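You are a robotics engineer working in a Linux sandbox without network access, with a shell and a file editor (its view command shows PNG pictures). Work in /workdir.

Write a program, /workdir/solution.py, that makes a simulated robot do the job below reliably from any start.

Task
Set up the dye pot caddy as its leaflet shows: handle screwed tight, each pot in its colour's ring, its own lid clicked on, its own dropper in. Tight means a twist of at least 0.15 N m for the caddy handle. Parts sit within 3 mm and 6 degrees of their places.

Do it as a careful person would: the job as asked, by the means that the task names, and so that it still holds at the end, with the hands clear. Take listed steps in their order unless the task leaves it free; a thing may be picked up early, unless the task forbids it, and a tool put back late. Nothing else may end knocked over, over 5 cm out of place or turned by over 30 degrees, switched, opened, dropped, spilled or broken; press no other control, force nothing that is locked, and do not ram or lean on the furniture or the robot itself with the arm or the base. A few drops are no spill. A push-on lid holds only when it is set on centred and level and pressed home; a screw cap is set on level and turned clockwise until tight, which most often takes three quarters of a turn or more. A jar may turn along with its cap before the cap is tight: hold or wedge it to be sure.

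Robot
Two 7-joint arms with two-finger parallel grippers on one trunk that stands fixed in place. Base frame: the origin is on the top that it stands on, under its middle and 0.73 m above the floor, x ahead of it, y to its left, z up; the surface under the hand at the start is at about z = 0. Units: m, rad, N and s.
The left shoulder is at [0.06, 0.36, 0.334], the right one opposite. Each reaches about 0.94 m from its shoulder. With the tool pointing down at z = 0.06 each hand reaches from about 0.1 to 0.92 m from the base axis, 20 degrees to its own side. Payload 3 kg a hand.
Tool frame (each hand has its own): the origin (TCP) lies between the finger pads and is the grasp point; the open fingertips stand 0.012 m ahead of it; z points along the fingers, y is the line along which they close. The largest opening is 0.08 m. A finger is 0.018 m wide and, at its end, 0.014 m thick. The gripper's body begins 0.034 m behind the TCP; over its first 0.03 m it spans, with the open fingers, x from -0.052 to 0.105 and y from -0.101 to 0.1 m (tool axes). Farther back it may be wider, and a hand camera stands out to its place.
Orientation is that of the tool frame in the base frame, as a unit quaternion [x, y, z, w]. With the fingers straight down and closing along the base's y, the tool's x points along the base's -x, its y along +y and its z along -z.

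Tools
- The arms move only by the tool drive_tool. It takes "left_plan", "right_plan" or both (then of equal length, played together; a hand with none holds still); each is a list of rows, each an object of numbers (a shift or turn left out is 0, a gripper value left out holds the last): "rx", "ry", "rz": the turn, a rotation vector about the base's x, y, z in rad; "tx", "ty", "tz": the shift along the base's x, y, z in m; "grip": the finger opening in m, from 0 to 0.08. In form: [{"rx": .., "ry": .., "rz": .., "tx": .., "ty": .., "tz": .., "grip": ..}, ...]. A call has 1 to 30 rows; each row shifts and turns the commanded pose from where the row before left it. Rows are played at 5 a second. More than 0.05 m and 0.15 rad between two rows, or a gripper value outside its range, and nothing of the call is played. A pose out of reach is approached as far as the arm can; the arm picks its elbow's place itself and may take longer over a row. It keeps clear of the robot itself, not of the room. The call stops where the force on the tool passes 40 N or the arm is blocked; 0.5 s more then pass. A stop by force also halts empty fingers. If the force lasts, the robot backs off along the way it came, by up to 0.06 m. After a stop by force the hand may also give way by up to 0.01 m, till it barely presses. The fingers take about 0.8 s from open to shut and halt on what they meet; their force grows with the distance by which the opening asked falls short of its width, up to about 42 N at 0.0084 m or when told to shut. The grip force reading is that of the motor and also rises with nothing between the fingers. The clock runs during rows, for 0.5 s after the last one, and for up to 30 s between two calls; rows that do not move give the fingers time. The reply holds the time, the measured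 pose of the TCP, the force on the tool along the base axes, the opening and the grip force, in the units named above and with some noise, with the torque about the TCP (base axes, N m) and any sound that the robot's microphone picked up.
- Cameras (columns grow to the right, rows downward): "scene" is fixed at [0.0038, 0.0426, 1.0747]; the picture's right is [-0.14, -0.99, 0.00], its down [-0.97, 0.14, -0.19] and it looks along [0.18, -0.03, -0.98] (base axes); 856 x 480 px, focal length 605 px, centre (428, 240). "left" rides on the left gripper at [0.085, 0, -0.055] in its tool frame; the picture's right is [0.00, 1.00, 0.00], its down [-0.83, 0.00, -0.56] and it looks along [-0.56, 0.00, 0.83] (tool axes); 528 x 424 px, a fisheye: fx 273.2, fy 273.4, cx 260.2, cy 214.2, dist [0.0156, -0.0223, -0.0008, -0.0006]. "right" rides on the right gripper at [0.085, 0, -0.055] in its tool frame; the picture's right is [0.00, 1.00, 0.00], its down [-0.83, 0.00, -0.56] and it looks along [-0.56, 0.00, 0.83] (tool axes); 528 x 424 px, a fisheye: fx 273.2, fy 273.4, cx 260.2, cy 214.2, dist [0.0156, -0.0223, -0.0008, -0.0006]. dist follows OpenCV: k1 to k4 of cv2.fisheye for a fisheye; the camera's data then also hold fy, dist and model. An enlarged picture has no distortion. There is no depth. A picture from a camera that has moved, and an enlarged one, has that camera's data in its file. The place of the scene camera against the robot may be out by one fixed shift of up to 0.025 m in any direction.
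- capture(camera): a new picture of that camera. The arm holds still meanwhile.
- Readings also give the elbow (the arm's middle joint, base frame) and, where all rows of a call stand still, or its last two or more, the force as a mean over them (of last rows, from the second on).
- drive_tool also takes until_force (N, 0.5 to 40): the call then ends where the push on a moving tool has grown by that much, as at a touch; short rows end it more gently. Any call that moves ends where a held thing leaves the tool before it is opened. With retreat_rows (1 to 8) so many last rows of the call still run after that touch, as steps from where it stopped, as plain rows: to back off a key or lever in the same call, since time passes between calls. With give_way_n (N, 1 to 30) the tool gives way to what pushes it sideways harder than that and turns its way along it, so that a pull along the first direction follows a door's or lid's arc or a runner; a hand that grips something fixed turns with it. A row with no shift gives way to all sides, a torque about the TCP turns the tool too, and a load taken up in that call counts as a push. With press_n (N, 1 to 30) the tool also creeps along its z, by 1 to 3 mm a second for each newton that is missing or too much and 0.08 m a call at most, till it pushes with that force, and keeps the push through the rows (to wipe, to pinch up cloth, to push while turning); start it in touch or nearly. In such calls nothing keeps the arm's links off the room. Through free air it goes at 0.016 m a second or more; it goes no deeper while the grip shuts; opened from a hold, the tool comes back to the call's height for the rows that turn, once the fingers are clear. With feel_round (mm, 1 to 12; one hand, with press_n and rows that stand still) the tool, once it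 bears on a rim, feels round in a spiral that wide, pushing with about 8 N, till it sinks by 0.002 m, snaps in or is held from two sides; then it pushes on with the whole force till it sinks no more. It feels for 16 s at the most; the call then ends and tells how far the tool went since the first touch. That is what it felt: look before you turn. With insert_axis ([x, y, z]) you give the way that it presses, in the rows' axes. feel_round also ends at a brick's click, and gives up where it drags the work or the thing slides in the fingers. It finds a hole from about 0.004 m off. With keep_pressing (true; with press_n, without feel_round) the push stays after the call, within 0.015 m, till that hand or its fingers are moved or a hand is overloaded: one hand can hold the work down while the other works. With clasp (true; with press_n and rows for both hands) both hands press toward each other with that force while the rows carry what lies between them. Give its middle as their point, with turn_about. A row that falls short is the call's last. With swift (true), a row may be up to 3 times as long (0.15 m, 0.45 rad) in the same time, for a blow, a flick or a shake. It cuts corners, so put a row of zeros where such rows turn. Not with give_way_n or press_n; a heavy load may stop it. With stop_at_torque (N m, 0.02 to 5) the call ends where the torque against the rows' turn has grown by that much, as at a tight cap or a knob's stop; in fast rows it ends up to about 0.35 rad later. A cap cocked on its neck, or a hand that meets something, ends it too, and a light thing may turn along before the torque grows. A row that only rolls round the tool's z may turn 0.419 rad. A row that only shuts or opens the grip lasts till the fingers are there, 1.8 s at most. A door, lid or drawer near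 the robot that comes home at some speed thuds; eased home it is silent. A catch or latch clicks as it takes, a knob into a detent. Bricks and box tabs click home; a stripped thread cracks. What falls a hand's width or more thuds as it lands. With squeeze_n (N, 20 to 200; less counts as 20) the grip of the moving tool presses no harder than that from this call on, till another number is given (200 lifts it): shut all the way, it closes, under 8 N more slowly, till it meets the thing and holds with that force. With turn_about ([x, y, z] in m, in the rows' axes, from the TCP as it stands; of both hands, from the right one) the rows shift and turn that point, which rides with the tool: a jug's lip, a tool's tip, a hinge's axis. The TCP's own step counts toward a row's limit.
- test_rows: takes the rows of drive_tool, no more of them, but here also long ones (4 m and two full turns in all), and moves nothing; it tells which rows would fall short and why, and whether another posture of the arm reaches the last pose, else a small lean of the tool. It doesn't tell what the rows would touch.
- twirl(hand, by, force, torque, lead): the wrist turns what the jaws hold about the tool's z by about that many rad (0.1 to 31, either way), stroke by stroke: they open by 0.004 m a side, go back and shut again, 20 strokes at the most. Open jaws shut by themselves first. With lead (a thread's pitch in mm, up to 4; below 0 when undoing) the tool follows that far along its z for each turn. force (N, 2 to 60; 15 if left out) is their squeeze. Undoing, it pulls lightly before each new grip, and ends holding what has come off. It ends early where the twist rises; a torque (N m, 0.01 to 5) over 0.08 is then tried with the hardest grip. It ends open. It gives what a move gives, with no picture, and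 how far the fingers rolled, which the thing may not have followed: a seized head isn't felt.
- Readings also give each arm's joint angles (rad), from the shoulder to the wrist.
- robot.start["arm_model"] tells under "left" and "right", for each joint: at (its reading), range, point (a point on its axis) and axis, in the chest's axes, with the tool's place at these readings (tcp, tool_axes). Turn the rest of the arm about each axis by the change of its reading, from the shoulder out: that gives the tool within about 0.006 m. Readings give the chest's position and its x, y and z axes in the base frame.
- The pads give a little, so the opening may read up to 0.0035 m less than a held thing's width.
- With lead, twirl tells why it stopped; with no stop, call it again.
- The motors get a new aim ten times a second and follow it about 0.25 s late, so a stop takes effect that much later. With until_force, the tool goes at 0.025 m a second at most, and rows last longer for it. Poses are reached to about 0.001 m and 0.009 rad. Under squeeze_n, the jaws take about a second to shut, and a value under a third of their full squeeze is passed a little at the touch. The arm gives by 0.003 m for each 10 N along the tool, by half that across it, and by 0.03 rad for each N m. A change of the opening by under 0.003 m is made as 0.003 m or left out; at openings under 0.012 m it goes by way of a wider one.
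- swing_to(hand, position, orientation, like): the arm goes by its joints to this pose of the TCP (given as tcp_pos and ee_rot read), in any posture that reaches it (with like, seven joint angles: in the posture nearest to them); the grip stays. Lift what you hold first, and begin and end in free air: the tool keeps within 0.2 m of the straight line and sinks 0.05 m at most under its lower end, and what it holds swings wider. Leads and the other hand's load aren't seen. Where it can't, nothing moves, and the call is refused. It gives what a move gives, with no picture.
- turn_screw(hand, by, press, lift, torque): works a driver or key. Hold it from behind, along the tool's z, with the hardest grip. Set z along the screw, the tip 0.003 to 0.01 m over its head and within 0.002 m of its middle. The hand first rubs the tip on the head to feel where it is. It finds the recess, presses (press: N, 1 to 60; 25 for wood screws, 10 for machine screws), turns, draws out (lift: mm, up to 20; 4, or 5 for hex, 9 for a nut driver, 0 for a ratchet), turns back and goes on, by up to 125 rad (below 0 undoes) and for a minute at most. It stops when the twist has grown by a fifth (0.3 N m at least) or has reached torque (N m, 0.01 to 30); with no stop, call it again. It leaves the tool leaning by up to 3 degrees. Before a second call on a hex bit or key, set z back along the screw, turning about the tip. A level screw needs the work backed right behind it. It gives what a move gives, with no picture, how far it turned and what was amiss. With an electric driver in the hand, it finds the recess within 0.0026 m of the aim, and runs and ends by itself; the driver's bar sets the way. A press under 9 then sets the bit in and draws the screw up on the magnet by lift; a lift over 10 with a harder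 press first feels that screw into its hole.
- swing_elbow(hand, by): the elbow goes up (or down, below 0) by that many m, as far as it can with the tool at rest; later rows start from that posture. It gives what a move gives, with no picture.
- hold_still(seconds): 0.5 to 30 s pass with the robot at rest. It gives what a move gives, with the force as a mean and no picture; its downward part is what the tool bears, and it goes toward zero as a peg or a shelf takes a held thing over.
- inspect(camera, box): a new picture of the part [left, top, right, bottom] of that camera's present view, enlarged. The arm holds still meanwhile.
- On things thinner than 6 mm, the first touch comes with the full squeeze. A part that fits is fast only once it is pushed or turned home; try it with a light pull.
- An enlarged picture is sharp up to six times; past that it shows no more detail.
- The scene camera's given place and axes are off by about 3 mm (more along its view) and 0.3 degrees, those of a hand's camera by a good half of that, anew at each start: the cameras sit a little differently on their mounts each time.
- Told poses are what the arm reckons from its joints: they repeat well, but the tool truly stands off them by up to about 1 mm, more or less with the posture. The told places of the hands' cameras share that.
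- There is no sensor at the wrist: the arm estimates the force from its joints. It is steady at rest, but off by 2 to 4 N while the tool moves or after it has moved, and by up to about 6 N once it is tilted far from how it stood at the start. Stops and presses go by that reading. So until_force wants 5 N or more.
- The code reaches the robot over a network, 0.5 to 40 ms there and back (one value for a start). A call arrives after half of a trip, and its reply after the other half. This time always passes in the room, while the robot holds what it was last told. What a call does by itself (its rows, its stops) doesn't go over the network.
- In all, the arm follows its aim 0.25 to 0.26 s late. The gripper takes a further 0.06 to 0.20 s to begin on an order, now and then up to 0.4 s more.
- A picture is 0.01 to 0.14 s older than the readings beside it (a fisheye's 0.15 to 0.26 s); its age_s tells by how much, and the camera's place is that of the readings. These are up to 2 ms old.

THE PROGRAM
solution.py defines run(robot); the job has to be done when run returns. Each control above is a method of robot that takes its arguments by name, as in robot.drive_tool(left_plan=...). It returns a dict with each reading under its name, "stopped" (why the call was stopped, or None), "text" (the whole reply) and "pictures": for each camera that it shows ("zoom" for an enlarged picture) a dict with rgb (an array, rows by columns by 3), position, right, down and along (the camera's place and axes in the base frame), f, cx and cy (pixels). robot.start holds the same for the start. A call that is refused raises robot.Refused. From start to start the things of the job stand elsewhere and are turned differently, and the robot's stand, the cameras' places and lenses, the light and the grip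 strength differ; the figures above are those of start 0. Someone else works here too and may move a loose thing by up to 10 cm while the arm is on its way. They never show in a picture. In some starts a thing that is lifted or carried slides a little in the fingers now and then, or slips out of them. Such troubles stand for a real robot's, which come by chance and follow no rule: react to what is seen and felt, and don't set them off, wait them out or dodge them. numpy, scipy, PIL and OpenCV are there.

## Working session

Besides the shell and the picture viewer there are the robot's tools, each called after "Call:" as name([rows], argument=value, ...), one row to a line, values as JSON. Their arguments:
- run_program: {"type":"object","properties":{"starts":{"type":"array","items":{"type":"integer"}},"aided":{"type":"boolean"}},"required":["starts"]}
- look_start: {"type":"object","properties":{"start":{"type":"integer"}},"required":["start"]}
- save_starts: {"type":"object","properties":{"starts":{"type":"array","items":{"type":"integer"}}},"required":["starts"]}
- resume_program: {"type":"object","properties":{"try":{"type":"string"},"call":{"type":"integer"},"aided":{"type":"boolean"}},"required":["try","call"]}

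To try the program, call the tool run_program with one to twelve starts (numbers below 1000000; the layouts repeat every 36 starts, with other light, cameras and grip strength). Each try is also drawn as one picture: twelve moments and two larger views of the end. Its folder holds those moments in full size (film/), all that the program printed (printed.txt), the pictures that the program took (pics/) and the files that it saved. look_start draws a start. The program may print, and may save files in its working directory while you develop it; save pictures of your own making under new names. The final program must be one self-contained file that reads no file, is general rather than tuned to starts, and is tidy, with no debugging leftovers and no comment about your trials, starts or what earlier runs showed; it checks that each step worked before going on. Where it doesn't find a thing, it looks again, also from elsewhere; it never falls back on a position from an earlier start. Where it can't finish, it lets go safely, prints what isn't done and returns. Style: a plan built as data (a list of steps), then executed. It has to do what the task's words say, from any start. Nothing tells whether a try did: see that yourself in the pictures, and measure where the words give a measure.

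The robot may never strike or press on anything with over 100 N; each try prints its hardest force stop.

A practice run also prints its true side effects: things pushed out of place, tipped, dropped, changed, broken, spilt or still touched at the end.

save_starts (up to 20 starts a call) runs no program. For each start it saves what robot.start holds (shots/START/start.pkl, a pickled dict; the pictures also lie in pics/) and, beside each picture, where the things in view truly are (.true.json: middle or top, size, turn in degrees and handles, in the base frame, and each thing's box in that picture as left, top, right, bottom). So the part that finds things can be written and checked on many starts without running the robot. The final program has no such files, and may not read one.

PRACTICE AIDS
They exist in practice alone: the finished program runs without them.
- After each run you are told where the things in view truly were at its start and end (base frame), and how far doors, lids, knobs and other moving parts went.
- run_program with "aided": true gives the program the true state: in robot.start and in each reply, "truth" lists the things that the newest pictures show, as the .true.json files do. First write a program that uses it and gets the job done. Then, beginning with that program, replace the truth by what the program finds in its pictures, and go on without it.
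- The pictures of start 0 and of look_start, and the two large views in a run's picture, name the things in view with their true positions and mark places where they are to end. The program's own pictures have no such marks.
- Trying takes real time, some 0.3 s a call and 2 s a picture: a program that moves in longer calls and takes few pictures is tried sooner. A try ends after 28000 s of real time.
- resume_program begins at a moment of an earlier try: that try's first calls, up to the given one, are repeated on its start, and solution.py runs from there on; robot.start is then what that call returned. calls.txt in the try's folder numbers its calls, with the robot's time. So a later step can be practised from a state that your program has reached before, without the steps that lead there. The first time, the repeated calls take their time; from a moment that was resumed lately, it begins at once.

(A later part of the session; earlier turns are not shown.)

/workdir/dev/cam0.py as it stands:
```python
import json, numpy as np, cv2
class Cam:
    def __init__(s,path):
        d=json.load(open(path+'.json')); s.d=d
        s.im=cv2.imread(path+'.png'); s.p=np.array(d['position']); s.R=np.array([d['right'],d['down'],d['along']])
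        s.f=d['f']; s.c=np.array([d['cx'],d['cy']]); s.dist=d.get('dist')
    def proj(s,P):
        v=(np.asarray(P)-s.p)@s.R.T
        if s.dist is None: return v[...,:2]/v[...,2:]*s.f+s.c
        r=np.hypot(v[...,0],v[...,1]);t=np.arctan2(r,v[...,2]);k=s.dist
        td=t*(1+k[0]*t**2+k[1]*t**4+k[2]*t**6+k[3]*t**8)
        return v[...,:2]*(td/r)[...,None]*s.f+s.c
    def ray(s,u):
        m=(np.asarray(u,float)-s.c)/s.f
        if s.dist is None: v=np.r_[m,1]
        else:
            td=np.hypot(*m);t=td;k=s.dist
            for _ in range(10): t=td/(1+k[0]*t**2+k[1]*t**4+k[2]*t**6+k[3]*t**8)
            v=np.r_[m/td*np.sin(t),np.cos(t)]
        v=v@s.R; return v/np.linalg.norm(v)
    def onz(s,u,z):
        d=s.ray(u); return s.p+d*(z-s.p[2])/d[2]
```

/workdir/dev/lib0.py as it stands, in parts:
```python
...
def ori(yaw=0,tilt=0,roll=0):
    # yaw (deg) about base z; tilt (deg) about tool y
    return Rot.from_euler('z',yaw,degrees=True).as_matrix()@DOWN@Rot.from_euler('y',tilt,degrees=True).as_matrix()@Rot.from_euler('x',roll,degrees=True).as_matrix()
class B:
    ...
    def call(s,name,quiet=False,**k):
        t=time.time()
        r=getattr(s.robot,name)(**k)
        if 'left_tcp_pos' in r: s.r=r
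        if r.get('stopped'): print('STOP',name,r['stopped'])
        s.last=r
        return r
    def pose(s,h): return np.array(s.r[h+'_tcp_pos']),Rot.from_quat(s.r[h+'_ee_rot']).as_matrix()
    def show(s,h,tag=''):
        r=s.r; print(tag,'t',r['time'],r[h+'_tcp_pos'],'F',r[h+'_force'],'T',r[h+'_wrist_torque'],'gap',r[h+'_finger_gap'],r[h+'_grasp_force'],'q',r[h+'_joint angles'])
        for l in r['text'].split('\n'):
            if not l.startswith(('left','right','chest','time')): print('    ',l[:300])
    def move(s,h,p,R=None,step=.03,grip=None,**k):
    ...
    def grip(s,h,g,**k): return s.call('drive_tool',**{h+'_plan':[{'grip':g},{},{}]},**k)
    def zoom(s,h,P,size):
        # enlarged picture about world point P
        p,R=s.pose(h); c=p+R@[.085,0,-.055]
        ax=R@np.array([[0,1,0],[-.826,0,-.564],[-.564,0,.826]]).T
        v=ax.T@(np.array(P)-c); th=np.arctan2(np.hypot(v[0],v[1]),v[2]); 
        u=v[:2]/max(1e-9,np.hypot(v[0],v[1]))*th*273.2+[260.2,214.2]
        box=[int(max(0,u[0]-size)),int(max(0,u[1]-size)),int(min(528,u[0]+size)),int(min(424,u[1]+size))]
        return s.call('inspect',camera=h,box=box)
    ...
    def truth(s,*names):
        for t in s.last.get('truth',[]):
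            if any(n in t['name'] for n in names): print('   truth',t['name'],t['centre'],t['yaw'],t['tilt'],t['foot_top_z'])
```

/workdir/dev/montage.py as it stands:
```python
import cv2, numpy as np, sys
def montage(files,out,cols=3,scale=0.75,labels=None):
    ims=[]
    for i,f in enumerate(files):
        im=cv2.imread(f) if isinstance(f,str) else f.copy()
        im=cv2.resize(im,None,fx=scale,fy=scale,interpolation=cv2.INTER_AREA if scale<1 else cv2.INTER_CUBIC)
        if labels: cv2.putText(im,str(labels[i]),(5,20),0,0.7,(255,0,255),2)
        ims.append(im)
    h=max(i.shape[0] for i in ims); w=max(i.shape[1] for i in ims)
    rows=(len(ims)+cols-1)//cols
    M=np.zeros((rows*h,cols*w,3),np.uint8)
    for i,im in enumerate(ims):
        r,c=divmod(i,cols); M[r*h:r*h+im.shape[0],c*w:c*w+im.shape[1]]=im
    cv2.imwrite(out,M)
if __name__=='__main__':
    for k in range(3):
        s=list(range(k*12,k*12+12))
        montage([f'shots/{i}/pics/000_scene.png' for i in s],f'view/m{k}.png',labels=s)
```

View /workdir/view/a.png

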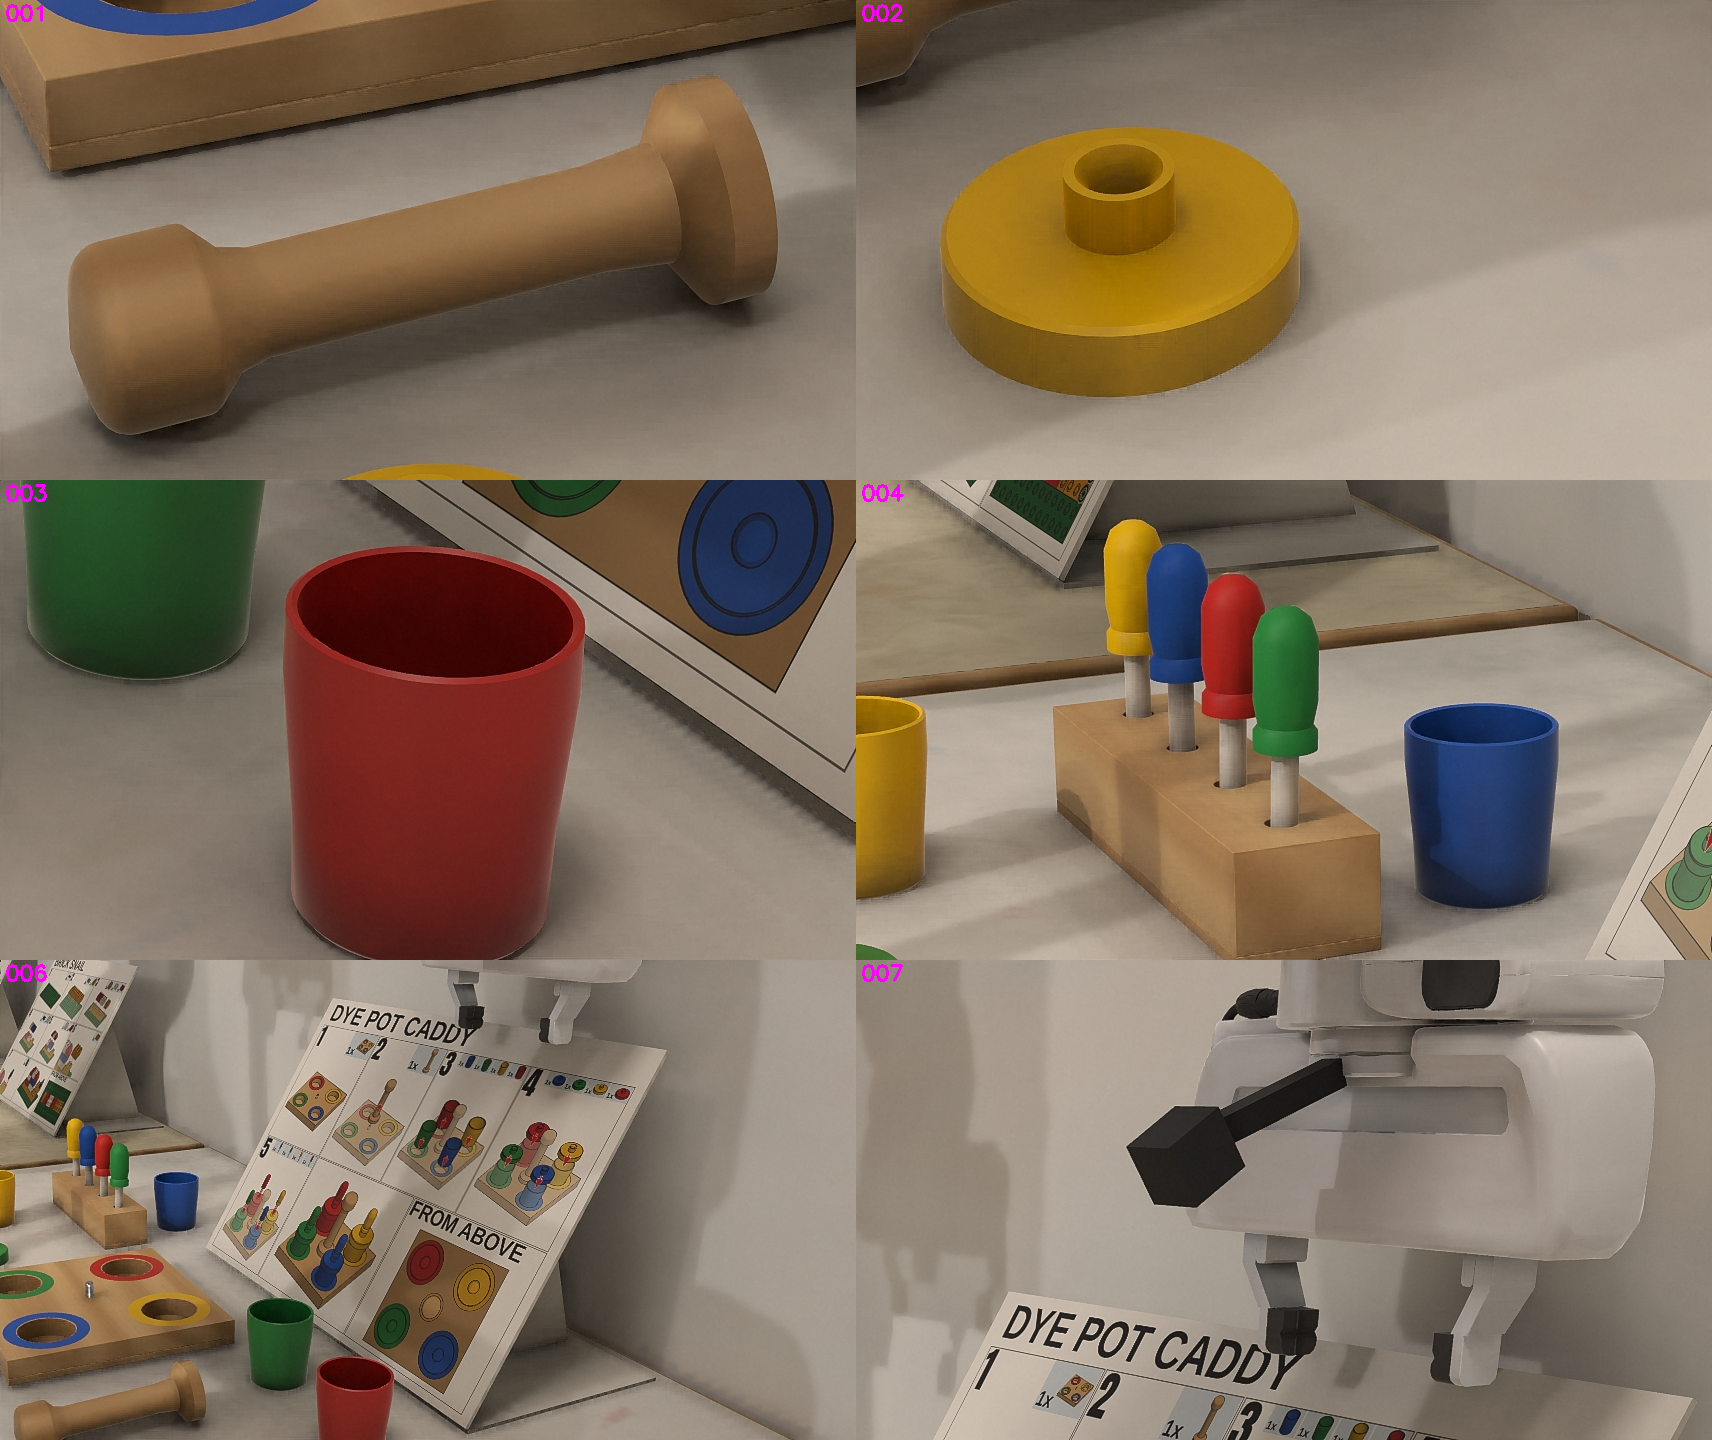

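```bash
cd /workdir; cat > dev/prof.py <<'E'
import sys; sys.path.insert(0,'dev')
from cam0 import *
from montage import montage
from scipy.optimize import minimize
np.set_printoptions(precision=4,suppress=True)
def frame(a):
    a=a/np.linalg.norm(a); u=np.cross(a,[.3,.5,.8]); u/=np.linalg.norm(u); return a,u,np.cross(a,u)
T=np.linspace(0,2*np.pi,64,endpoint=False)
def mask(c,o,a,prof,ss=3):
    a,u,v=frame(a); m=np.zeros((c.im.shape[0]*ss,c.im.shape[1]*ss),np.uint8)
    C=[c.proj(o+z*a+r*(np.cos(T)[:,None]*u+np.sin(T)[:,None]*v)) for r,z in prof]
    for p,q in zip(C,C[1:]):
        h=cv2.convexHull((((np.r_[p,q]+.5)*ss-.5)*16).astype(np.int32)); cv2.fillConvexPoly(m,h,255,shift=4)
    return cv2.resize(m,c.im.shape[1::-1],interpolation=cv2.INTER_AREA)/255.,C
def fit(c,o,a,prof,M,free,W=None):
    def P(x): return o+x[0]*.001*c.R[0]+x[1]*.001*c.R[1]+(x[2]*.003*c.R[2] if free>2 else 0), a+(x[3]*.01*np.cross(a,c.R[2]) if free>3 else 0)
    W=1 if W is None else W
    r=minimize(lambda x:(np.abs(mask(c,*P(x),prof,2)[0]-M)*W).sum(),np.zeros(free),method='Powell',options=dict(xtol=.02,ftol=1e-3))
    o2,a2=P(r.x); print('shift',o2-o,r.fun)
    m,C=mask(c,o2,a2,prof); im=cv2.resize(c.im,None,fx=2,fy=2,interpolation=cv2.INTER_CUBIC)
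    for p in C:
        for q in p: cv2.circle(im,tuple(np.round((q+.5)*2-.5).astype(int)),1,(255,255,0),-1)
    cn,_=cv2.findContours((cv2.resize(m,None,fx=2,fy=2)>.5).astype(np.uint8),0,1); cv2.drawContours(im,cn,-1,(255,0,255),1)
    x,y,w,h=cv2.boundingRect(np.concatenate(cn)); return im[max(0,y-20):y+h+20,max(0,x-20):x+w+20]
HANDLE=[(.021,0),(.022,.001),(.022,.008),(.0125,.016),(.011,.030),(.011,.100),(.0125,.106),(.0185,.112),(.0185,.127),(.0165,.131),(.010,.134)]
POT=[(.0215,0),(.023,.0015),(.023,.018),(.026,.050),(.0255,.058)]
LID=[(.029,0),(.029,.011),(.028,.012),(.009,.012),(.009,.022),(.007,.022)]
DROP=[(.004,.035),(.004,.061),(.0100,.061),(.0100,.067),(.0088,.069),(.0105,.078),(.0105,.094),(.008,.102),(.003,.106)]
if __name__=='__main__':
    out=[]
    c=Cam('runs/006_start0/pics/012_zoom'); hsv=cv2.cvtColor(c.im,cv2.COLOR_BGR2HSV); M=(hsv[...,1]>70)*1.; M[380:]=0
    y=np.radians(63); a=np.array([np.cos(y),np.sin(y),-.03]); out.append(fit(c,np.array([.387,-.393,.02])-.067*a,a,HANDLE,M,4))
    z=np.array([0,0,1.])
    c=Cam('runs/007_start28/pics/003_zoom'); hsv=cv2.cvtColor(c.im,cv2.COLOR_BGR2HSV); M=((hsv[...,1]>110)&((hsv[...,0]<6)|(hsv[...,0]>170)))*1.
    out.append(fit(c,np.array([.445,-.367,0]),z,POT,M,2))
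    c=Cam('runs/007_start28/pics/002_zoom'); hsv=cv2.cvtColor(c.im,cv2.COLOR_BGR2HSV); M=((hsv[...,1]>140))*1.; M[:100]=0
    out.append(fit(c,np.array([.269,-.36,0]),z,LID,M,2))
    c=Cam('runs/007_start28/pics/004_zoom'); hsv=cv2.cvtColor(c.im,cv2.COLOR_BGR2HSV); M=((hsv[...,1]>80)&(hsv[...,0]>50)&(hsv[...,0]<85))*1.; M[:,:380]=0;M[:,500:]=0
    out.append(fit(c,np.array([.455,.108,0.005]),np.array([0.03,0,1]),DROP,M,4))
    montage(out,'view/a.png',cols=2,scale=1)
    c=Cam('runs/006_start0/pics/031_zoom')
    def ony(u,y):
        d=c.ray(u); P=c.p+d*(y-c.p[1])/d[1]; return np.array([.4509-P[0],.3002-P[2]])
    for n,u in dict(box1=(216,198),box2=(216,238),cam1=(381,202),cam2=(403,221),cam3=(384,240),cam4=(363,218),l7a=(228,290),l7b=(327,290),l6a=(228,420),l6b=(330,440),top=(280,487)).items(): print(n,ony(u,.3295 if n[0] in 'lt' else .3175))
E
python3 dev/prof.py
```

```text
shift [ 0.0012 -0.0036 -0.0032] 1217.2784313725488
shift [-0.0107  0.0061  0.0033] 3667.925490196078
shift [-0.0077  0.0054  0.0052] 4158.137254901961
shift [-0.0142 -0.0099  0.0058] 2281.490196078431
box1 [-0.0517 -0.0539]
box2 [-0.0518 -0.088 ]
cam1 [ 0.089  -0.0576]
cam2 [ 0.1078 -0.0739]
cam3 [ 0.0915 -0.0901]
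cam4 [ 0.0736 -0.0712]
l7a [-0.0437 -0.1345]
l7b [ 0.0431 -0.1348]
l6a [-0.0441 -0.2489]
l6b [ 0.0455 -0.2671]
top [ 0.0014 -0.3084]
```

View /workdir/view/a.png

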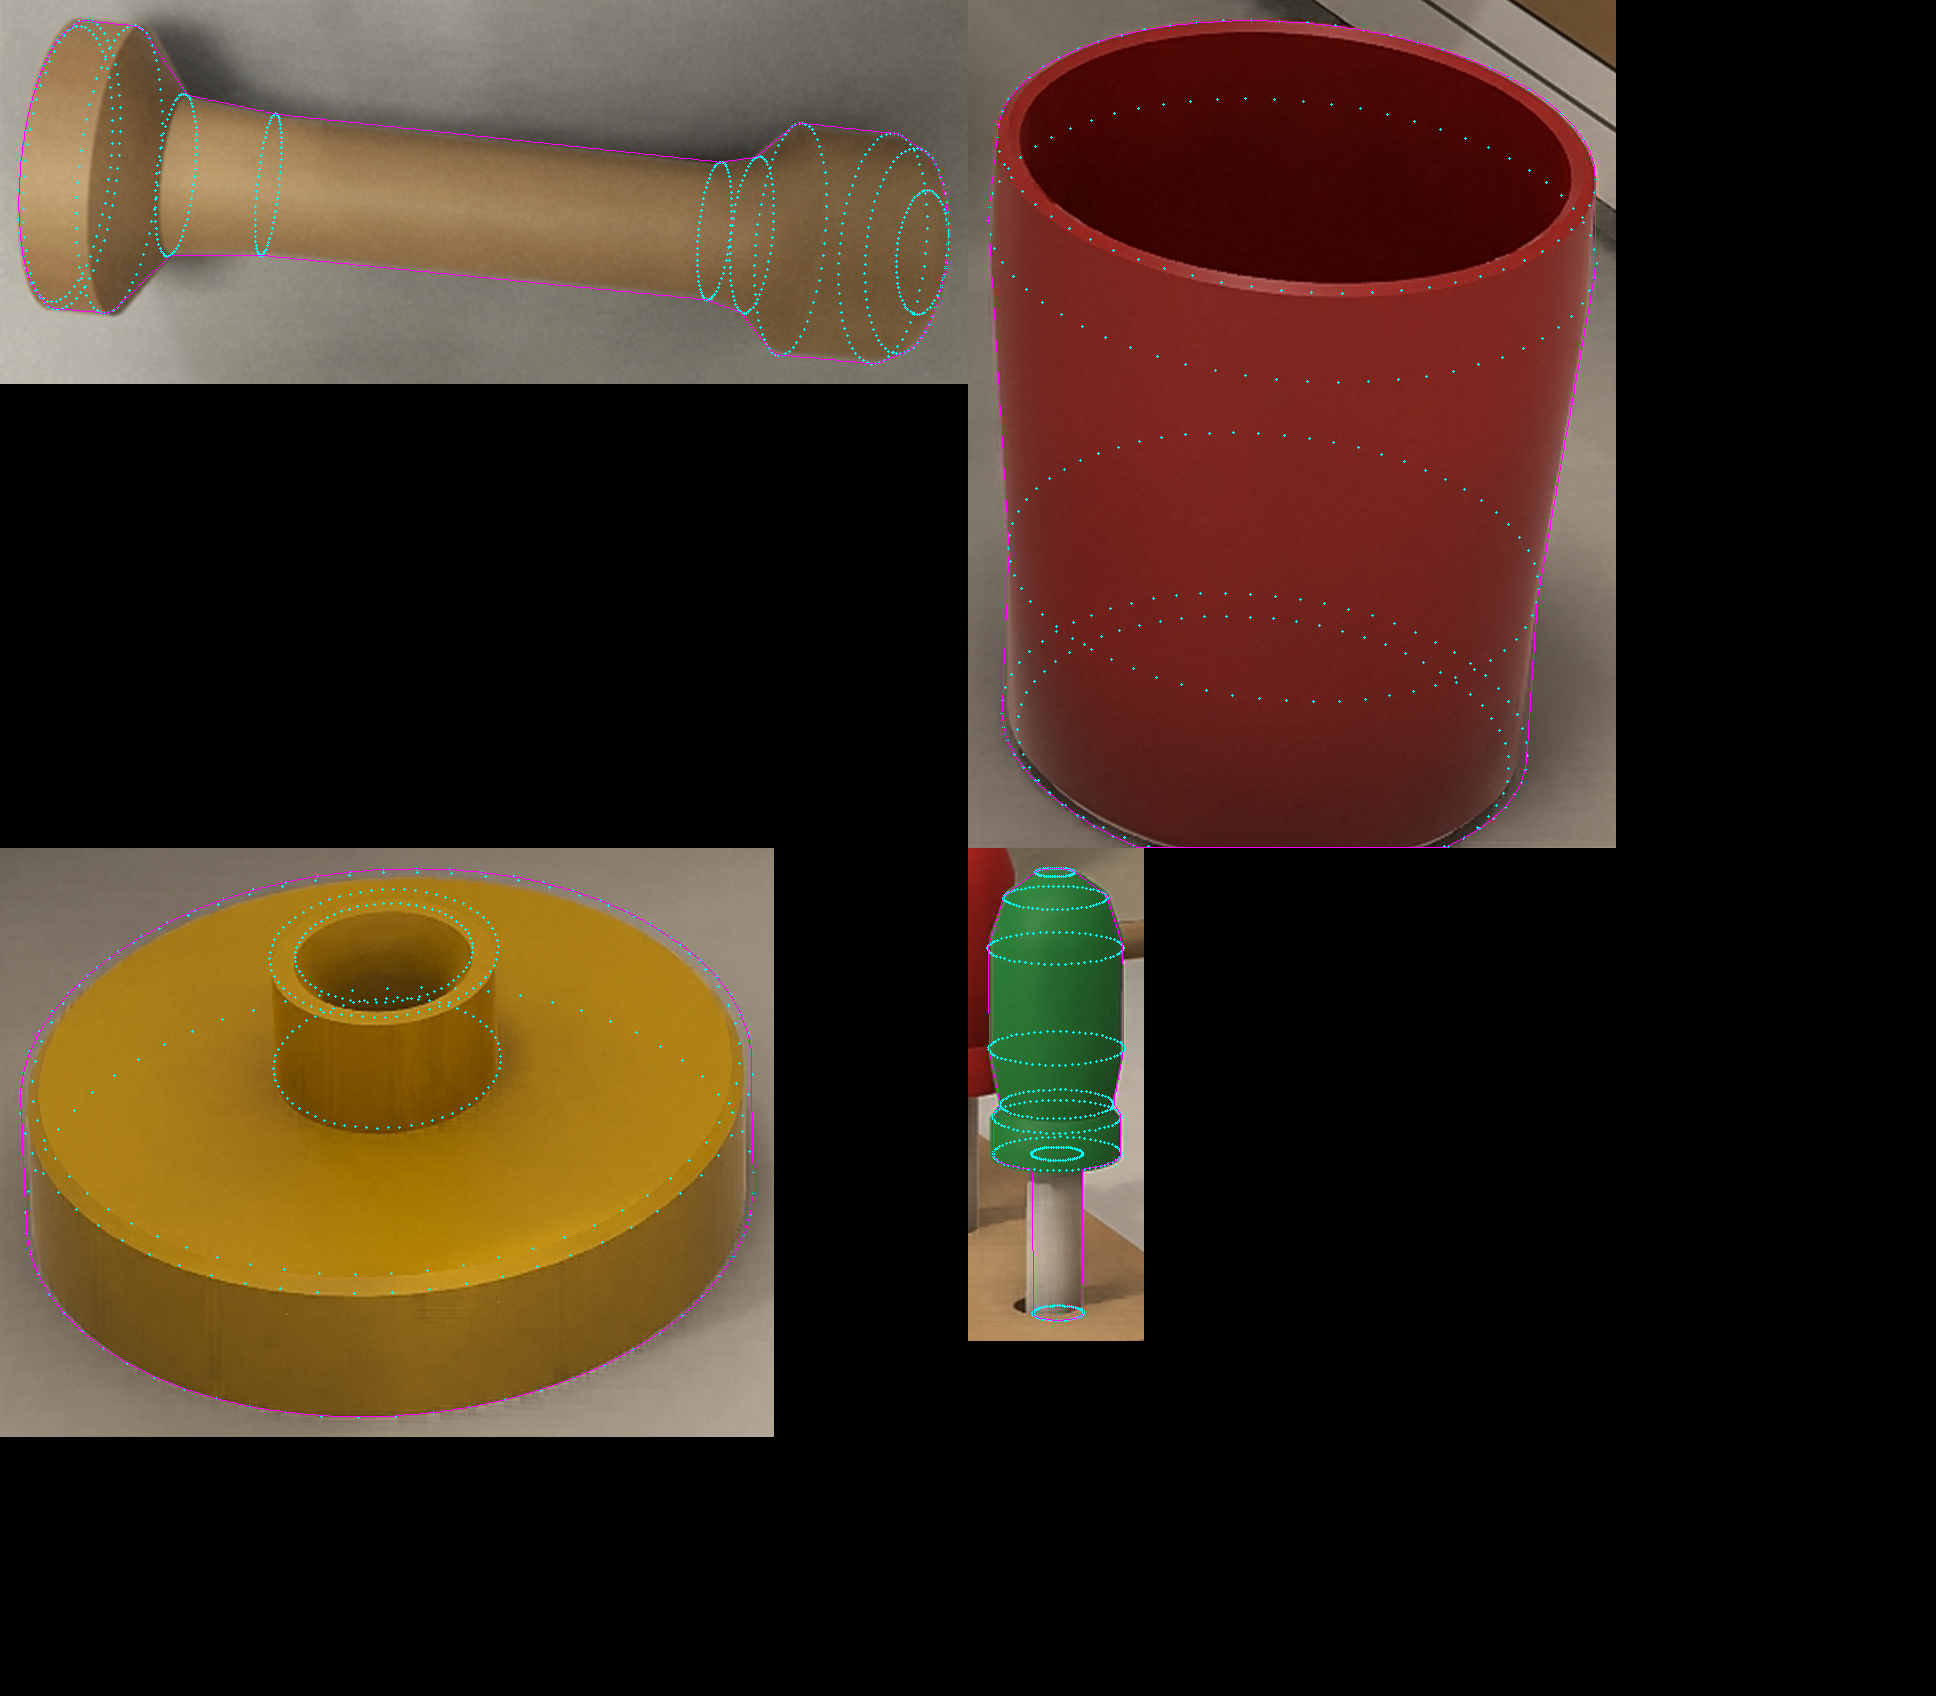

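```bash
cd /workdir; cat dev/lib0.py > solution.py; cat >> solution.py <<'E'
def run(robot):
    b=B(robot); h='right'
    b.call('drive_tool',left_plan=[{'tz':.025}]*5,right_plan=[{'tz':.025}]*5)
    a=np.array([np.cos(np.radians(63)),np.sin(np.radians(63)),0]); K=np.array([.387,-.393,.0185])+.052*a
    b.move(h,[.41,-.35,.3],ori(63,0)); b.show(h)
    R=ori(63,35)
    b.move(h,K+[0,0,.08],R,grip=.06); b.show(h)
    b.move(h,K,R,until_force=8); b.show(h,'at knob')
    b.call('capture',camera=h)
    b.grip(h,0); b.show(h,'gripped'); b.truth('handle')
    b.move(h,K+[0,0,.15],R); b.show(h,'lifted'); b.call('capture',camera=h); b.truth('handle')
    b.move(h,[.47,-.42,.17],ori(0,-55+2)); b.show(h,'upright'); b.call('capture',camera=h); b.truth('handle')
    b.move(h,[.47,-.42,.128])
    b.move(h,[.47,-.42,.110],until_force=6,step=.004); b.show(h,'stood'); b.truth('handle')
    b.grip(h,.06); b.show(h); b.truth('handle')
    p,R=b.pose(h); b.move(h,p+[-.02,0,.06])
    b.move(h,[.47,-.42,.19],ori(0,0)); b.show(h); b.call('capture',camera=h); b.truth('handle')
    H=[t for t in b.last['truth'] if 'handle' in t['name']][0]['centre']
    b.move(h,[H[0],H[1],.120]); b.grip(h,0); b.show(h,'top grip'); b.truth('handle')
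    b.move(h,[H[0],H[1],.20]); b.move(h,[.341,-.159,.20]); b.show(h); b.call('capture',camera=h); b.truth('handle')
    b.move(h,[.341,-.159,.165]); b.show(h); b.zoom(h,[.341,-.159,.07],80); b.truth('handle')
    b.move(h,[.341,-.159,.140],until_force=6,step=.003); b.show(h,'on stud'); b.zoom(h,[.341,-.159,.07],80); b.truth('handle','pot caddy')
E
```

```text
(no output)
```

Call:
run_program(starts=[0], aided=true)

```text
start 0: the program ran to its end; ended at 35 s after 25 calls; force stops 0; side effects: pots handle is still touched; picture: runs/008_start0/film.png
truly, at the start (base frame, m): pot caddy middle [0.341, -0.159, 0.019], turned 172.0 degrees; dye pot middle [0.242, -0.342, 0.029], turned 66.0 degrees; dropper middle [0.354, 0.223, 0.058], turned -108.0 degrees; dye pot middle [0.174, 0.129, 0.029], turned -117.0 degrees; dropper middle [0.382, 0.314, 0.058], turned -108.0 degrees; dye pot middle [0.158, -0.164, 0.029], turned 115.0 degrees; dropper middle [0.339, 0.177, 0.058], turned -108.0 degrees; dye pot middle [0.328, 0.069, 0.029], turned -75.0 degrees; dropper middle [0.368, 0.271, 0.058], turned -108.0 degrees; caddy handle middle [0.387, -0.393, 0.02], turned 63.0 degrees; pot lid middle [0.133, 0.24, 0.011], turned -135.0 degrees; pot lid middle [0.204, 0.041, 0.011], turned -83.0 degrees; pot lid middle [0.236, 0.373, 0.011], turned -150.0 degrees; pot lid middle [0.111, 0.024, 0.011], turned 32.0 degrees; dye pot caddy leaflet middle [0.576, -0.103, 0.133], turned -90.0 degrees; dropper block middle [0.36, 0.246, 0.02], turned -108.0 degrees
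truly, at the end (base frame, m): pot caddy middle [0.341, -0.159, 0.019], turned 172.0 degrees; dye pot middle [0.242, -0.342, 0.029], turned 66.0 degrees; dropper middle [0.354, 0.223, 0.058], turned -108.0 degrees; dye pot middle [0.174, 0.129, 0.029], turned -117.0 degrees; dropper middle [0.382, 0.314, 0.058], turned -108.0 degrees; dye pot middle [0.158, -0.164, 0.029], turned 115.0 degrees; dropper middle [0.339, 0.177, 0.058], turned -108.0 degrees; dye pot middle [0.328, 0.069, 0.029], turned -75.0 degrees; dropper middle [0.368, 0.271, 0.058], turned -108.0 degrees; caddy handle middle [0.341, -0.159, 0.095], turned -180.0 degrees; pot lid middle [0.133, 0.24, 0.011], turned -135.0 degrees; pot lid middle [0.204, 0.041, 0.011], turned -83.0 degrees; pot lid middle [0.236, 0.373, 0.011], turned -150.0 degrees; pot lid middle [0.111, 0.024, 0.011], turned 32.0 degrees; dye pot caddy leaflet middle [0.576, -0.103, 0.133], turned -90.0 degrees; dropper block middle [0.36, 0.246, 0.02], turned -108.0 degrees
.2] T [-0.28, 0.29, -0.23] gap 0.0344 42.8 q [-1.328, -0.513, 1.365, 2.827, 2.628, 0.618, -2.295]
   truth caddy handle [0.468, -0.42, 0.118] -180.0 4 [0.05, 0.187]
STOP drive_tool stopped in row 4 (right hand): the force on the tool changed by as much as was asked; the commanded pose now lies on the row's line, as far along as the tool got
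stood t 20.7 [0.4708, -0.4204, 0.1204] F [2.1, 4.6, 4.3] T [-0.26, 0.27, -0.25] gap 0.0344 41.7 q [-1.672, -0.49, 1.709, 2.805, 2.773, 0.735, -2.436]
     stopped in row 4 (right hand): the force on the tool changed by as much as was asked; the commanded pose now lies on the row's line, as far along as the tool got
   truth caddy handle [0.467, -0.421, 0.069] -180.0 5 [0.0, 0.137]
 t 22.0 [0.4697, -0.4204, 0.1205] F [2.7, 4.2, 3.2] T [-0.25, 0.35, -0.25] gap 0.0604 0.1 q [-1.669, -0.49, 1.705, 2.808, 2.775, 0.735, -2.436]
   truth caddy handle [0.462, -0.421, 0.067] -180.0 0 [0.0, 0.134]
 t 25.3 [0.4698, -0.4197, 0.1902] F [0.7, 2.6, 1.2] T [-0.21, 0.23, 0.17] gap 0.0604 0.0 q [-1.326, -0.417, 1.243, 2.635, 0.604, 0.742, -0.581]
   truth caddy handle [0.462, -0.421, 0.067] -180.0 0 [0.0, 0.134]
top grip t 27.9 [0.4624, -0.4215, 0.1196] F [0.8, 2.1, 0.9] T [-0.12, 0.19, 0.12] gap 0.0347 41.7 q [-1.829, -0.237, 1.777, 2.683, 0.538, 0.468, -0.536]
   truth caddy handle [0.462, -0.421, 0.067] -180.0 0 [0.0, 0.134]
 t 31.5 [0.3403, -0.1595, 0.1996] F [-0.3, 2.7, -1.3] T [-0.13, -0.12, 0.13] gap 0.0347 41.8 q [-0.459, -0.887, 1.196, 2.791, 0.981, 1.051, -0.084]
   truth caddy handle [0.34, -0.159, 0.147] -180.0 0 [0.08, 0.214]
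 t 32.4 [0.3419, -0.1591, 0.1658] F [0.0, 0.6, -0.1] T [-0.04, -0.02, 0.25] gap 0.0347 42.2 q [-0.525, -0.812, 1.323, 2.801, 1.059, 0.941, -0.115]
   truth caddy handle [0.341, -0.159, 0.113] -180.0 0 [0.046, 0.18]
STOP drive_tool stopped in row 8 (right hand): the force on the tool changed by as much as was asked; the commanded pose now lies on the row's line, as far along as the tool got
on stud t 34.6 [0.3415, -0.1588, 0.1476] F [0.8, 4.0, 2.4] T [-0.41, 0.17, 0.1] gap 0.0347 41.5 q [-0.571, -0.766, 1.4, 2.803, 1.098, 0.876, -0.133]
     stopped in row 8 (right hand): the force on the tool changed by as much as was asked; the commanded pose now lies on the row's line, as far along as the tool got
   truth pot caddy [0.341, -0.159, 0.019] 172.0 0 [0.0, 0.038]
   truth caddy handle [0.341, -0.159, 0.095] -180.0 0 [0.028, 0.162]
   truth dye pot caddy leaflet [0.576, -0.103, 0.133] -90.0 0 [0.0, 0.265]
```

```bash
cd /workdir; grep -v STOP runs/008_start0/printed.txt | head -12 | cut -c1-220; python3 - <<'E'
import sys,glob; sys.path.insert(0,'dev')
from montage import *
f=[x for x in sorted(glob.glob('runs/008_start0/pics/*.png')) if '000_' not in x]
montage(f,'view/a.png',cols=4,scale=.8,labels=[x.split('/')[-1][:3] for x in f])
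E
```

```text
 t 3.9 [0.4099, -0.3487, 0.2998] F [-0.6, 2.5, 0.7] T [-0.2, -0.12, 0.01] gap 0.08 0.1 q [-0.056, -0.588, 0.087, 2.721, 0.054, 1.009, -1.117]
 t 5.8 [0.411, -0.3481, 0.0983] F [-1.2, 0.2, 1.1] T [0.09, -0.1, 0.11] gap 0.06 0.0 q [-0.169, 0.154, 0.374, 2.59, -0.658, 0.948, -0.337]
at knob t 9.4 [0.4106, -0.3455, 0.0188] F [-0.3, 1.6, 0.0] T [0.02, -0.04, 0.33] gap 0.06 0.0 q [-0.129, 0.414, 0.293, 2.519, -0.846, 0.84, -0.166]
gripped t 10.9 [0.4103, -0.3466, 0.0186] F [-0.2, -0.8, 0.7] T [0.19, -0.03, 0.13] gap 0.0344 41.8 q [-0.129, 0.414, 0.291, 2.519, -0.848, 0.84, -0.166]
   truth caddy handle [0.387, -0.393, 0.02] 52.0 92 [-0.005, 0.045]
lifted t 12.4 [0.41, -0.3462, 0.1687] F [-0.9, -0.6, -2.6] T [-0.02, -0.03, 0.14] gap 0.0344 42.0 q [-0.148, -0.065, 0.389, 2.609, -0.492, 1.07, -0.524]
   truth caddy handle [0.387, -0.393, 0.17] 57.0 92 [0.145, 0.195]
upright t 18.4 [0.4706, -0.4197, 0.1704] F [1.0, 3.5, 2.2] T [-0.28, 0.29, -0.23] gap 0.0344 42.8 q [-1.328, -0.513, 1.365, 2.827, 2.628, 0.618, -2.295]
   truth caddy handle [0.468, -0.42, 0.118] -180.0 4 [0.05, 0.187]
stood t 20.7 [0.4708, -0.4204, 0.1204] F [2.1, 4.6, 4.3] T [-0.26, 0.27, -0.25] gap 0.0344 41.7 q [-1.672, -0.49, 1.709, 2.805, 2.773, 0.735, -2.436]
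     stopped in row 4 (right hand): the force on the tool changed by as much as was asked; the commanded pose now lies on the row's line, as far along as the tool got
   truth caddy handle [0.467, -0.421, 0.069] -180.0 5 [0.0, 0.137]
```

View /workdir/view/a.png

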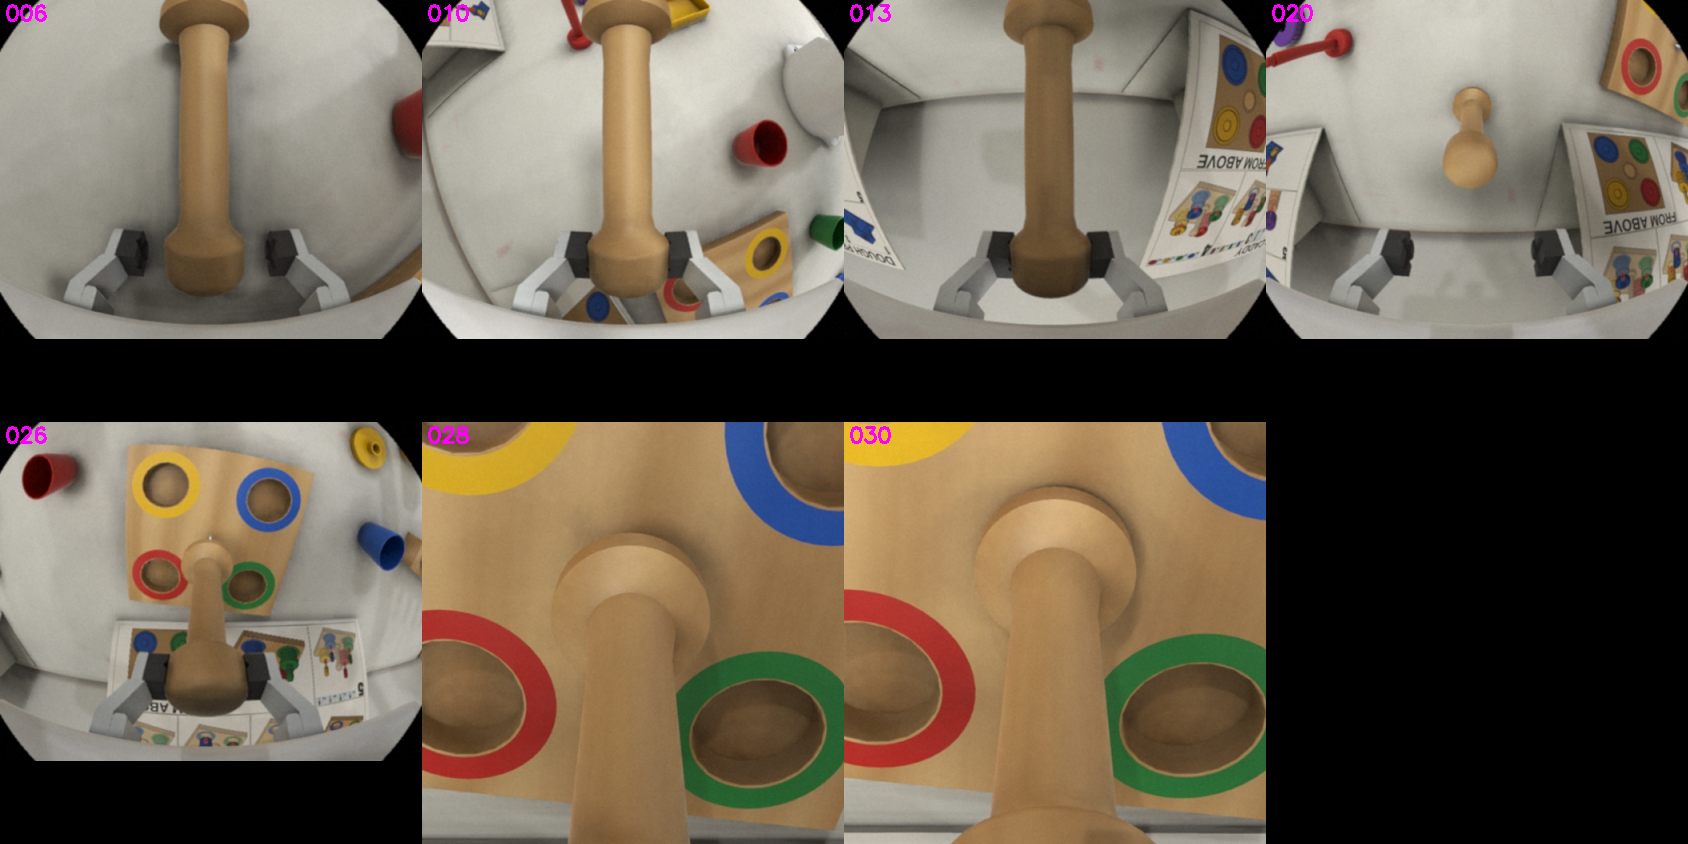

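```bash
cd /workdir; tail -3 runs/008_start0/calls.txt; cat dev/lib0.py > solution.py; cat >> solution.py <<'E'
def run(robot):
    b=B(robot); h='right'
    b.call('hold_still',seconds=.5); b.show(h,'start')
    for i in range(4):
        r=b.call('twirl',hand=h,by=8.,force=25,torque=.35,lead=1.25); b.show(h,'twirl'); print({k:v for k,v in r.items() if k not in('truth','text') and not k.startswith(('left','chest'))})
        b.call('capture',camera=h); b.truth('handle','pot caddy')
E
```

```text
23 32.5 s inspect
24 34.6 s drive_tool
25 34.6 s inspect
```

Call:
resume_program(try="runs/008_start0", call=25, aided=true)

```text
start 0: the program ran to its end; ended at 147 s after 9 calls; force stops 0; side effects: none; picture: runs/009_start0/film.png
truly, at the start (base frame, m): pot caddy middle [0.341, -0.159, 0.019], turned 172.0 degrees; dye pot middle [0.242, -0.342, 0.029], turned 66.0 degrees; dropper middle [0.354, 0.223, 0.058], turned -108.0 degrees; dye pot middle [0.174, 0.129, 0.029], turned -117.0 degrees; dropper middle [0.382, 0.314, 0.058], turned -108.0 degrees; dye pot middle [0.158, -0.164, 0.029], turned 115.0 degrees; dropper middle [0.339, 0.177, 0.058], turned -108.0 degrees; dye pot middle [0.328, 0.069, 0.029], turned -75.0 degrees; dropper middle [0.368, 0.271, 0.058], turned -108.0 degrees; caddy handle middle [0.387, -0.393, 0.02], turned 63.0 degrees; pot lid middle [0.133, 0.24, 0.011], turned -135.0 degrees; pot lid middle [0.204, 0.041, 0.011], turned -83.0 degrees; pot lid middle [0.236, 0.373, 0.011], turned -150.0 degrees; pot lid middle [0.111, 0.024, 0.011], turned 32.0 degrees; dye pot caddy leaflet middle [0.576, -0.103, 0.133], turned -90.0 degrees; dropper block middle [0.36, 0.246, 0.02], turned -108.0 degrees
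truly, at the end (base frame, m): pot caddy middle [0.34, -0.16, 0.019], turned 166.0 degrees; dye pot middle [0.242, -0.342, 0.029], turned 66.0 degrees; dropper middle [0.354, 0.223, 0.058], turned -108.0 degrees; dye pot middle [0.174, 0.129, 0.029], turned -117.0 degrees; dropper middle [0.382, 0.314, 0.058], turned -108.0 degrees; dye pot middle [0.158, -0.164, 0.029], turned 115.0 degrees; dropper middle [0.339, 0.177, 0.058], turned -108.0 degrees; dye pot middle [0.328, 0.069, 0.029], turned -75.0 degrees; dropper middle [0.368, 0.271, 0.058], turned -108.0 degrees; caddy handle middle [0.34, -0.16, 0.091], turned 175.0 degrees; pot lid middle [0.133, 0.24, 0.011], turned -135.0 degrees; pot lid middle [0.204, 0.041, 0.011], turned -83.0 degrees; pot lid middle [0.236, 0.373, 0.011], turned -150.0 degrees; pot lid middle [0.111, 0.024, 0.011], turned 32.0 degrees; dye pot caddy leaflet middle [0.576, -0.103, 0.133], turned -90.0 degrees; dropper block middle [0.36, 0.246, 0.02], turned -108.0 degrees
 -0.06], 'right_finger_gap': 0.0539, 'right_grasp_force': 0.1, 'right_joint angles': [0.056, -0.25, 0.648, 2.89, 0.318, 0.468, 0.702], 'right_elbow': [0.0429, -0.311, 0.6561], 'fingers rolled': 7.994, 'strokes': 4, 'pictures': {}}
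   truth pot caddy [0.341, -0.16, 0.019] 172.0 0 [0.0, 0.038]
   truth caddy handle [0.341, -0.16, 0.092] -17.0 0 [0.025, 0.159]
   truth dye pot caddy leaflet [0.576, -0.103, 0.133] -90.0 0 [0.0, 0.265]
STOP twirl the twist at the wrist rose to the torque asked for
twirl t 133.7 [0.3416, -0.1592, 0.1426] F [1.2, 1.5, 0.0] T [0.0, 0.05, 0.0] gap 0.0539 0.0 q [0.201, -0.223, 0.478, 2.892, 0.199, 0.457, -0.162]
     fingers rolled: 2.967
     strokes: 4
     stopped: the twist at the wrist rose to the torque asked for
{'stopped': 'the twist at the wrist rose to the torque asked for', 'time': 133.7, 'right_tcp_pos': [0.3416, -0.1592, 0.1426], 'right_ee_rot': [-0.32, 0.947, -0.008, 0.002], 'right_force': [1.2, 1.5, 0.0], 'right_mean force': [1.13, 1.6, 0.07], 'right_wrist_torque': [0.0, 0.05, 0.0], 'right_finger_gap': 0.0539, 'right_grasp_force': 0.0, 'right_joint angles': [0.201, -0.223, 0.478, 2.892, 0.199, 0.457, -0.162], 'right_elbow': [0.054, -0.322, 0.6582], 'fingers rolled': 2.967, 'strokes': 4, 'pictures': {}}
   truth pot caddy [0.341, -0.16, 0.019] 168.0 0 [0.0, 0.038]
   truth caddy handle [0.341, -0.16, 0.091] 177.0 0 [0.024, 0.158]
   truth dye pot caddy leaflet [0.576, -0.103, 0.133] -90.0 0 [0.0, 0.265]
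STOP twirl the twist at the wrist rose to the torque asked for
twirl t 147.1 [0.3417, -0.1588, 0.1423] F [1.1, 1.9, 0.4] T [-0.02, 0.18, 0.15] gap 0.0539 0.0 q [0.182, -0.222, 0.499, 2.889, 0.206, 0.461, -0.026]
     fingers rolled: 0.035
     strokes: 2
     stopped: the twist at the wrist rose to the torque asked for
{'stopped': 'the twist at the wrist rose to the torque asked for', 'time': 147.1, 'right_tcp_pos': [0.3417, -0.1588, 0.1423], 'right_ee_rot': [-0.253, 0.967, -0.007, 0.001], 'right_force': [1.1, 1.9, 0.4], 'right_mean force': [1.18, 1.99, 0.38], 'right_wrist_torque': [-0.02, 0.18, 0.15], 'right_finger_gap': 0.0539, 'right_grasp_force': 0.0, 'right_joint angles': [0.182, -0.222, 0.499, 2.889, 0.206, 0.461, -0.026], 'right_elbow': [0.054, -0.321, 0.658], 'fingers rolled': 0.035, 'strokes': 2, 'pictures': {}}
   truth pot caddy [0.34, -0.16, 0.019] 166.0 0 [0.0, 0.038]
   truth caddy handle [0.34, -0.16, 0.091] 175.0 0 [0.024, 0.158]
   truth dye pot caddy leaflet [0.576, -0.103, 0.133] -90.0 0 [0.0, 0.265]
```

```bash
cd /workdir; grep -v -E "^\{|leaflet" runs/009_start0/printed.txt | head -14 | cut -c1-200
```

```text
start t 35.6 [0.3417, -0.1588, 0.1478] F [0.9, 3.9, 2.1] T [-0.41, 0.18, 0.1] gap 0.0347 41.8 q [-0.571, -0.768, 1.4, 2.803, 1.098, 0.876, -0.133]
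twirl t 66.2 [0.3409, -0.1599, 0.1455] F [-0.7, 2.5, -0.3] T [-0.02, -0.14, 0.07] gap 0.0539 0.1 q [-0.442, -0.497, 1.244, 2.843, 0.85, 0.646, 1.752]
     fingers rolled: 7.994
     strokes: 4
   truth pot caddy [0.341, -0.16, 0.019] 172.0 0 [0.0, 0.038]
   truth caddy handle [0.341, -0.16, 0.093] 81.0 0 [0.026, 0.16]
twirl t 106.1 [0.3413, -0.1589, 0.1441] F [0.9, 3.7, -0.4] T [-0.33, 0.11, -0.06] gap 0.0539 0.1 q [0.056, -0.25, 0.648, 2.89, 0.318, 0.468, 0.702]
     fingers rolled: 7.994
     strokes: 4
   truth pot caddy [0.341, -0.16, 0.019] 172.0 0 [0.0, 0.038]
   truth caddy handle [0.341, -0.16, 0.092] -17.0 0 [0.025, 0.159]
STOP twirl the twist at the wrist rose to the torque asked for
twirl t 133.7 [0.3416, -0.1592, 0.1426] F [1.2, 1.5, 0.0] T [0.0, 0.05, 0.0] gap 0.0539 0.0 q [0.201, -0.223, 0.478, 2.892, 0.199, 0.457, -0.162]
     fingers rolled: 2.967
```

```bash
cd /workdir; cat runs/009_start0/calls.txt | tail -10; cat dev/lib0.py > solution.py; cat >> solution.py <<'E'
def run(robot):
    b=B(robot); h='right'
    b.call('hold_still',seconds=.5); b.show(h,'start')
    b.grip(h,0,squeeze_n=200); b.show(h,'grip'); 
    b.call('drive_tool',right_plan=[{}]*8,press_n=15); b.show(h,'press')
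    for i in range(10):
        r=b.call('drive_tool',right_plan=[{'rz':-.015}]*4+[{}]*3,press_n=15); b.show(h,'turn %.1f'%Rot.from_matrix(b.pose(h)[1]).as_euler('zyx',degrees=True)[0])
        b.truth('handle','pot caddy')
E
sed -i "s/if any(n in t\['name'\] for n in names)/if any(n in t['name'] for n in names) and 'leaflet' not in t['name']/" dev/lib0.py solution.py
```

```text
25 34.6 s inspect
26 35.6 s hold_still
27 66.2 s twirl
28 66.2 s capture
29 106.1 s twirl
30 106.1 s capture
31 133.7 s twirl
32 133.7 s capture
33 147.1 s twirl
34 147.1 s capture
```

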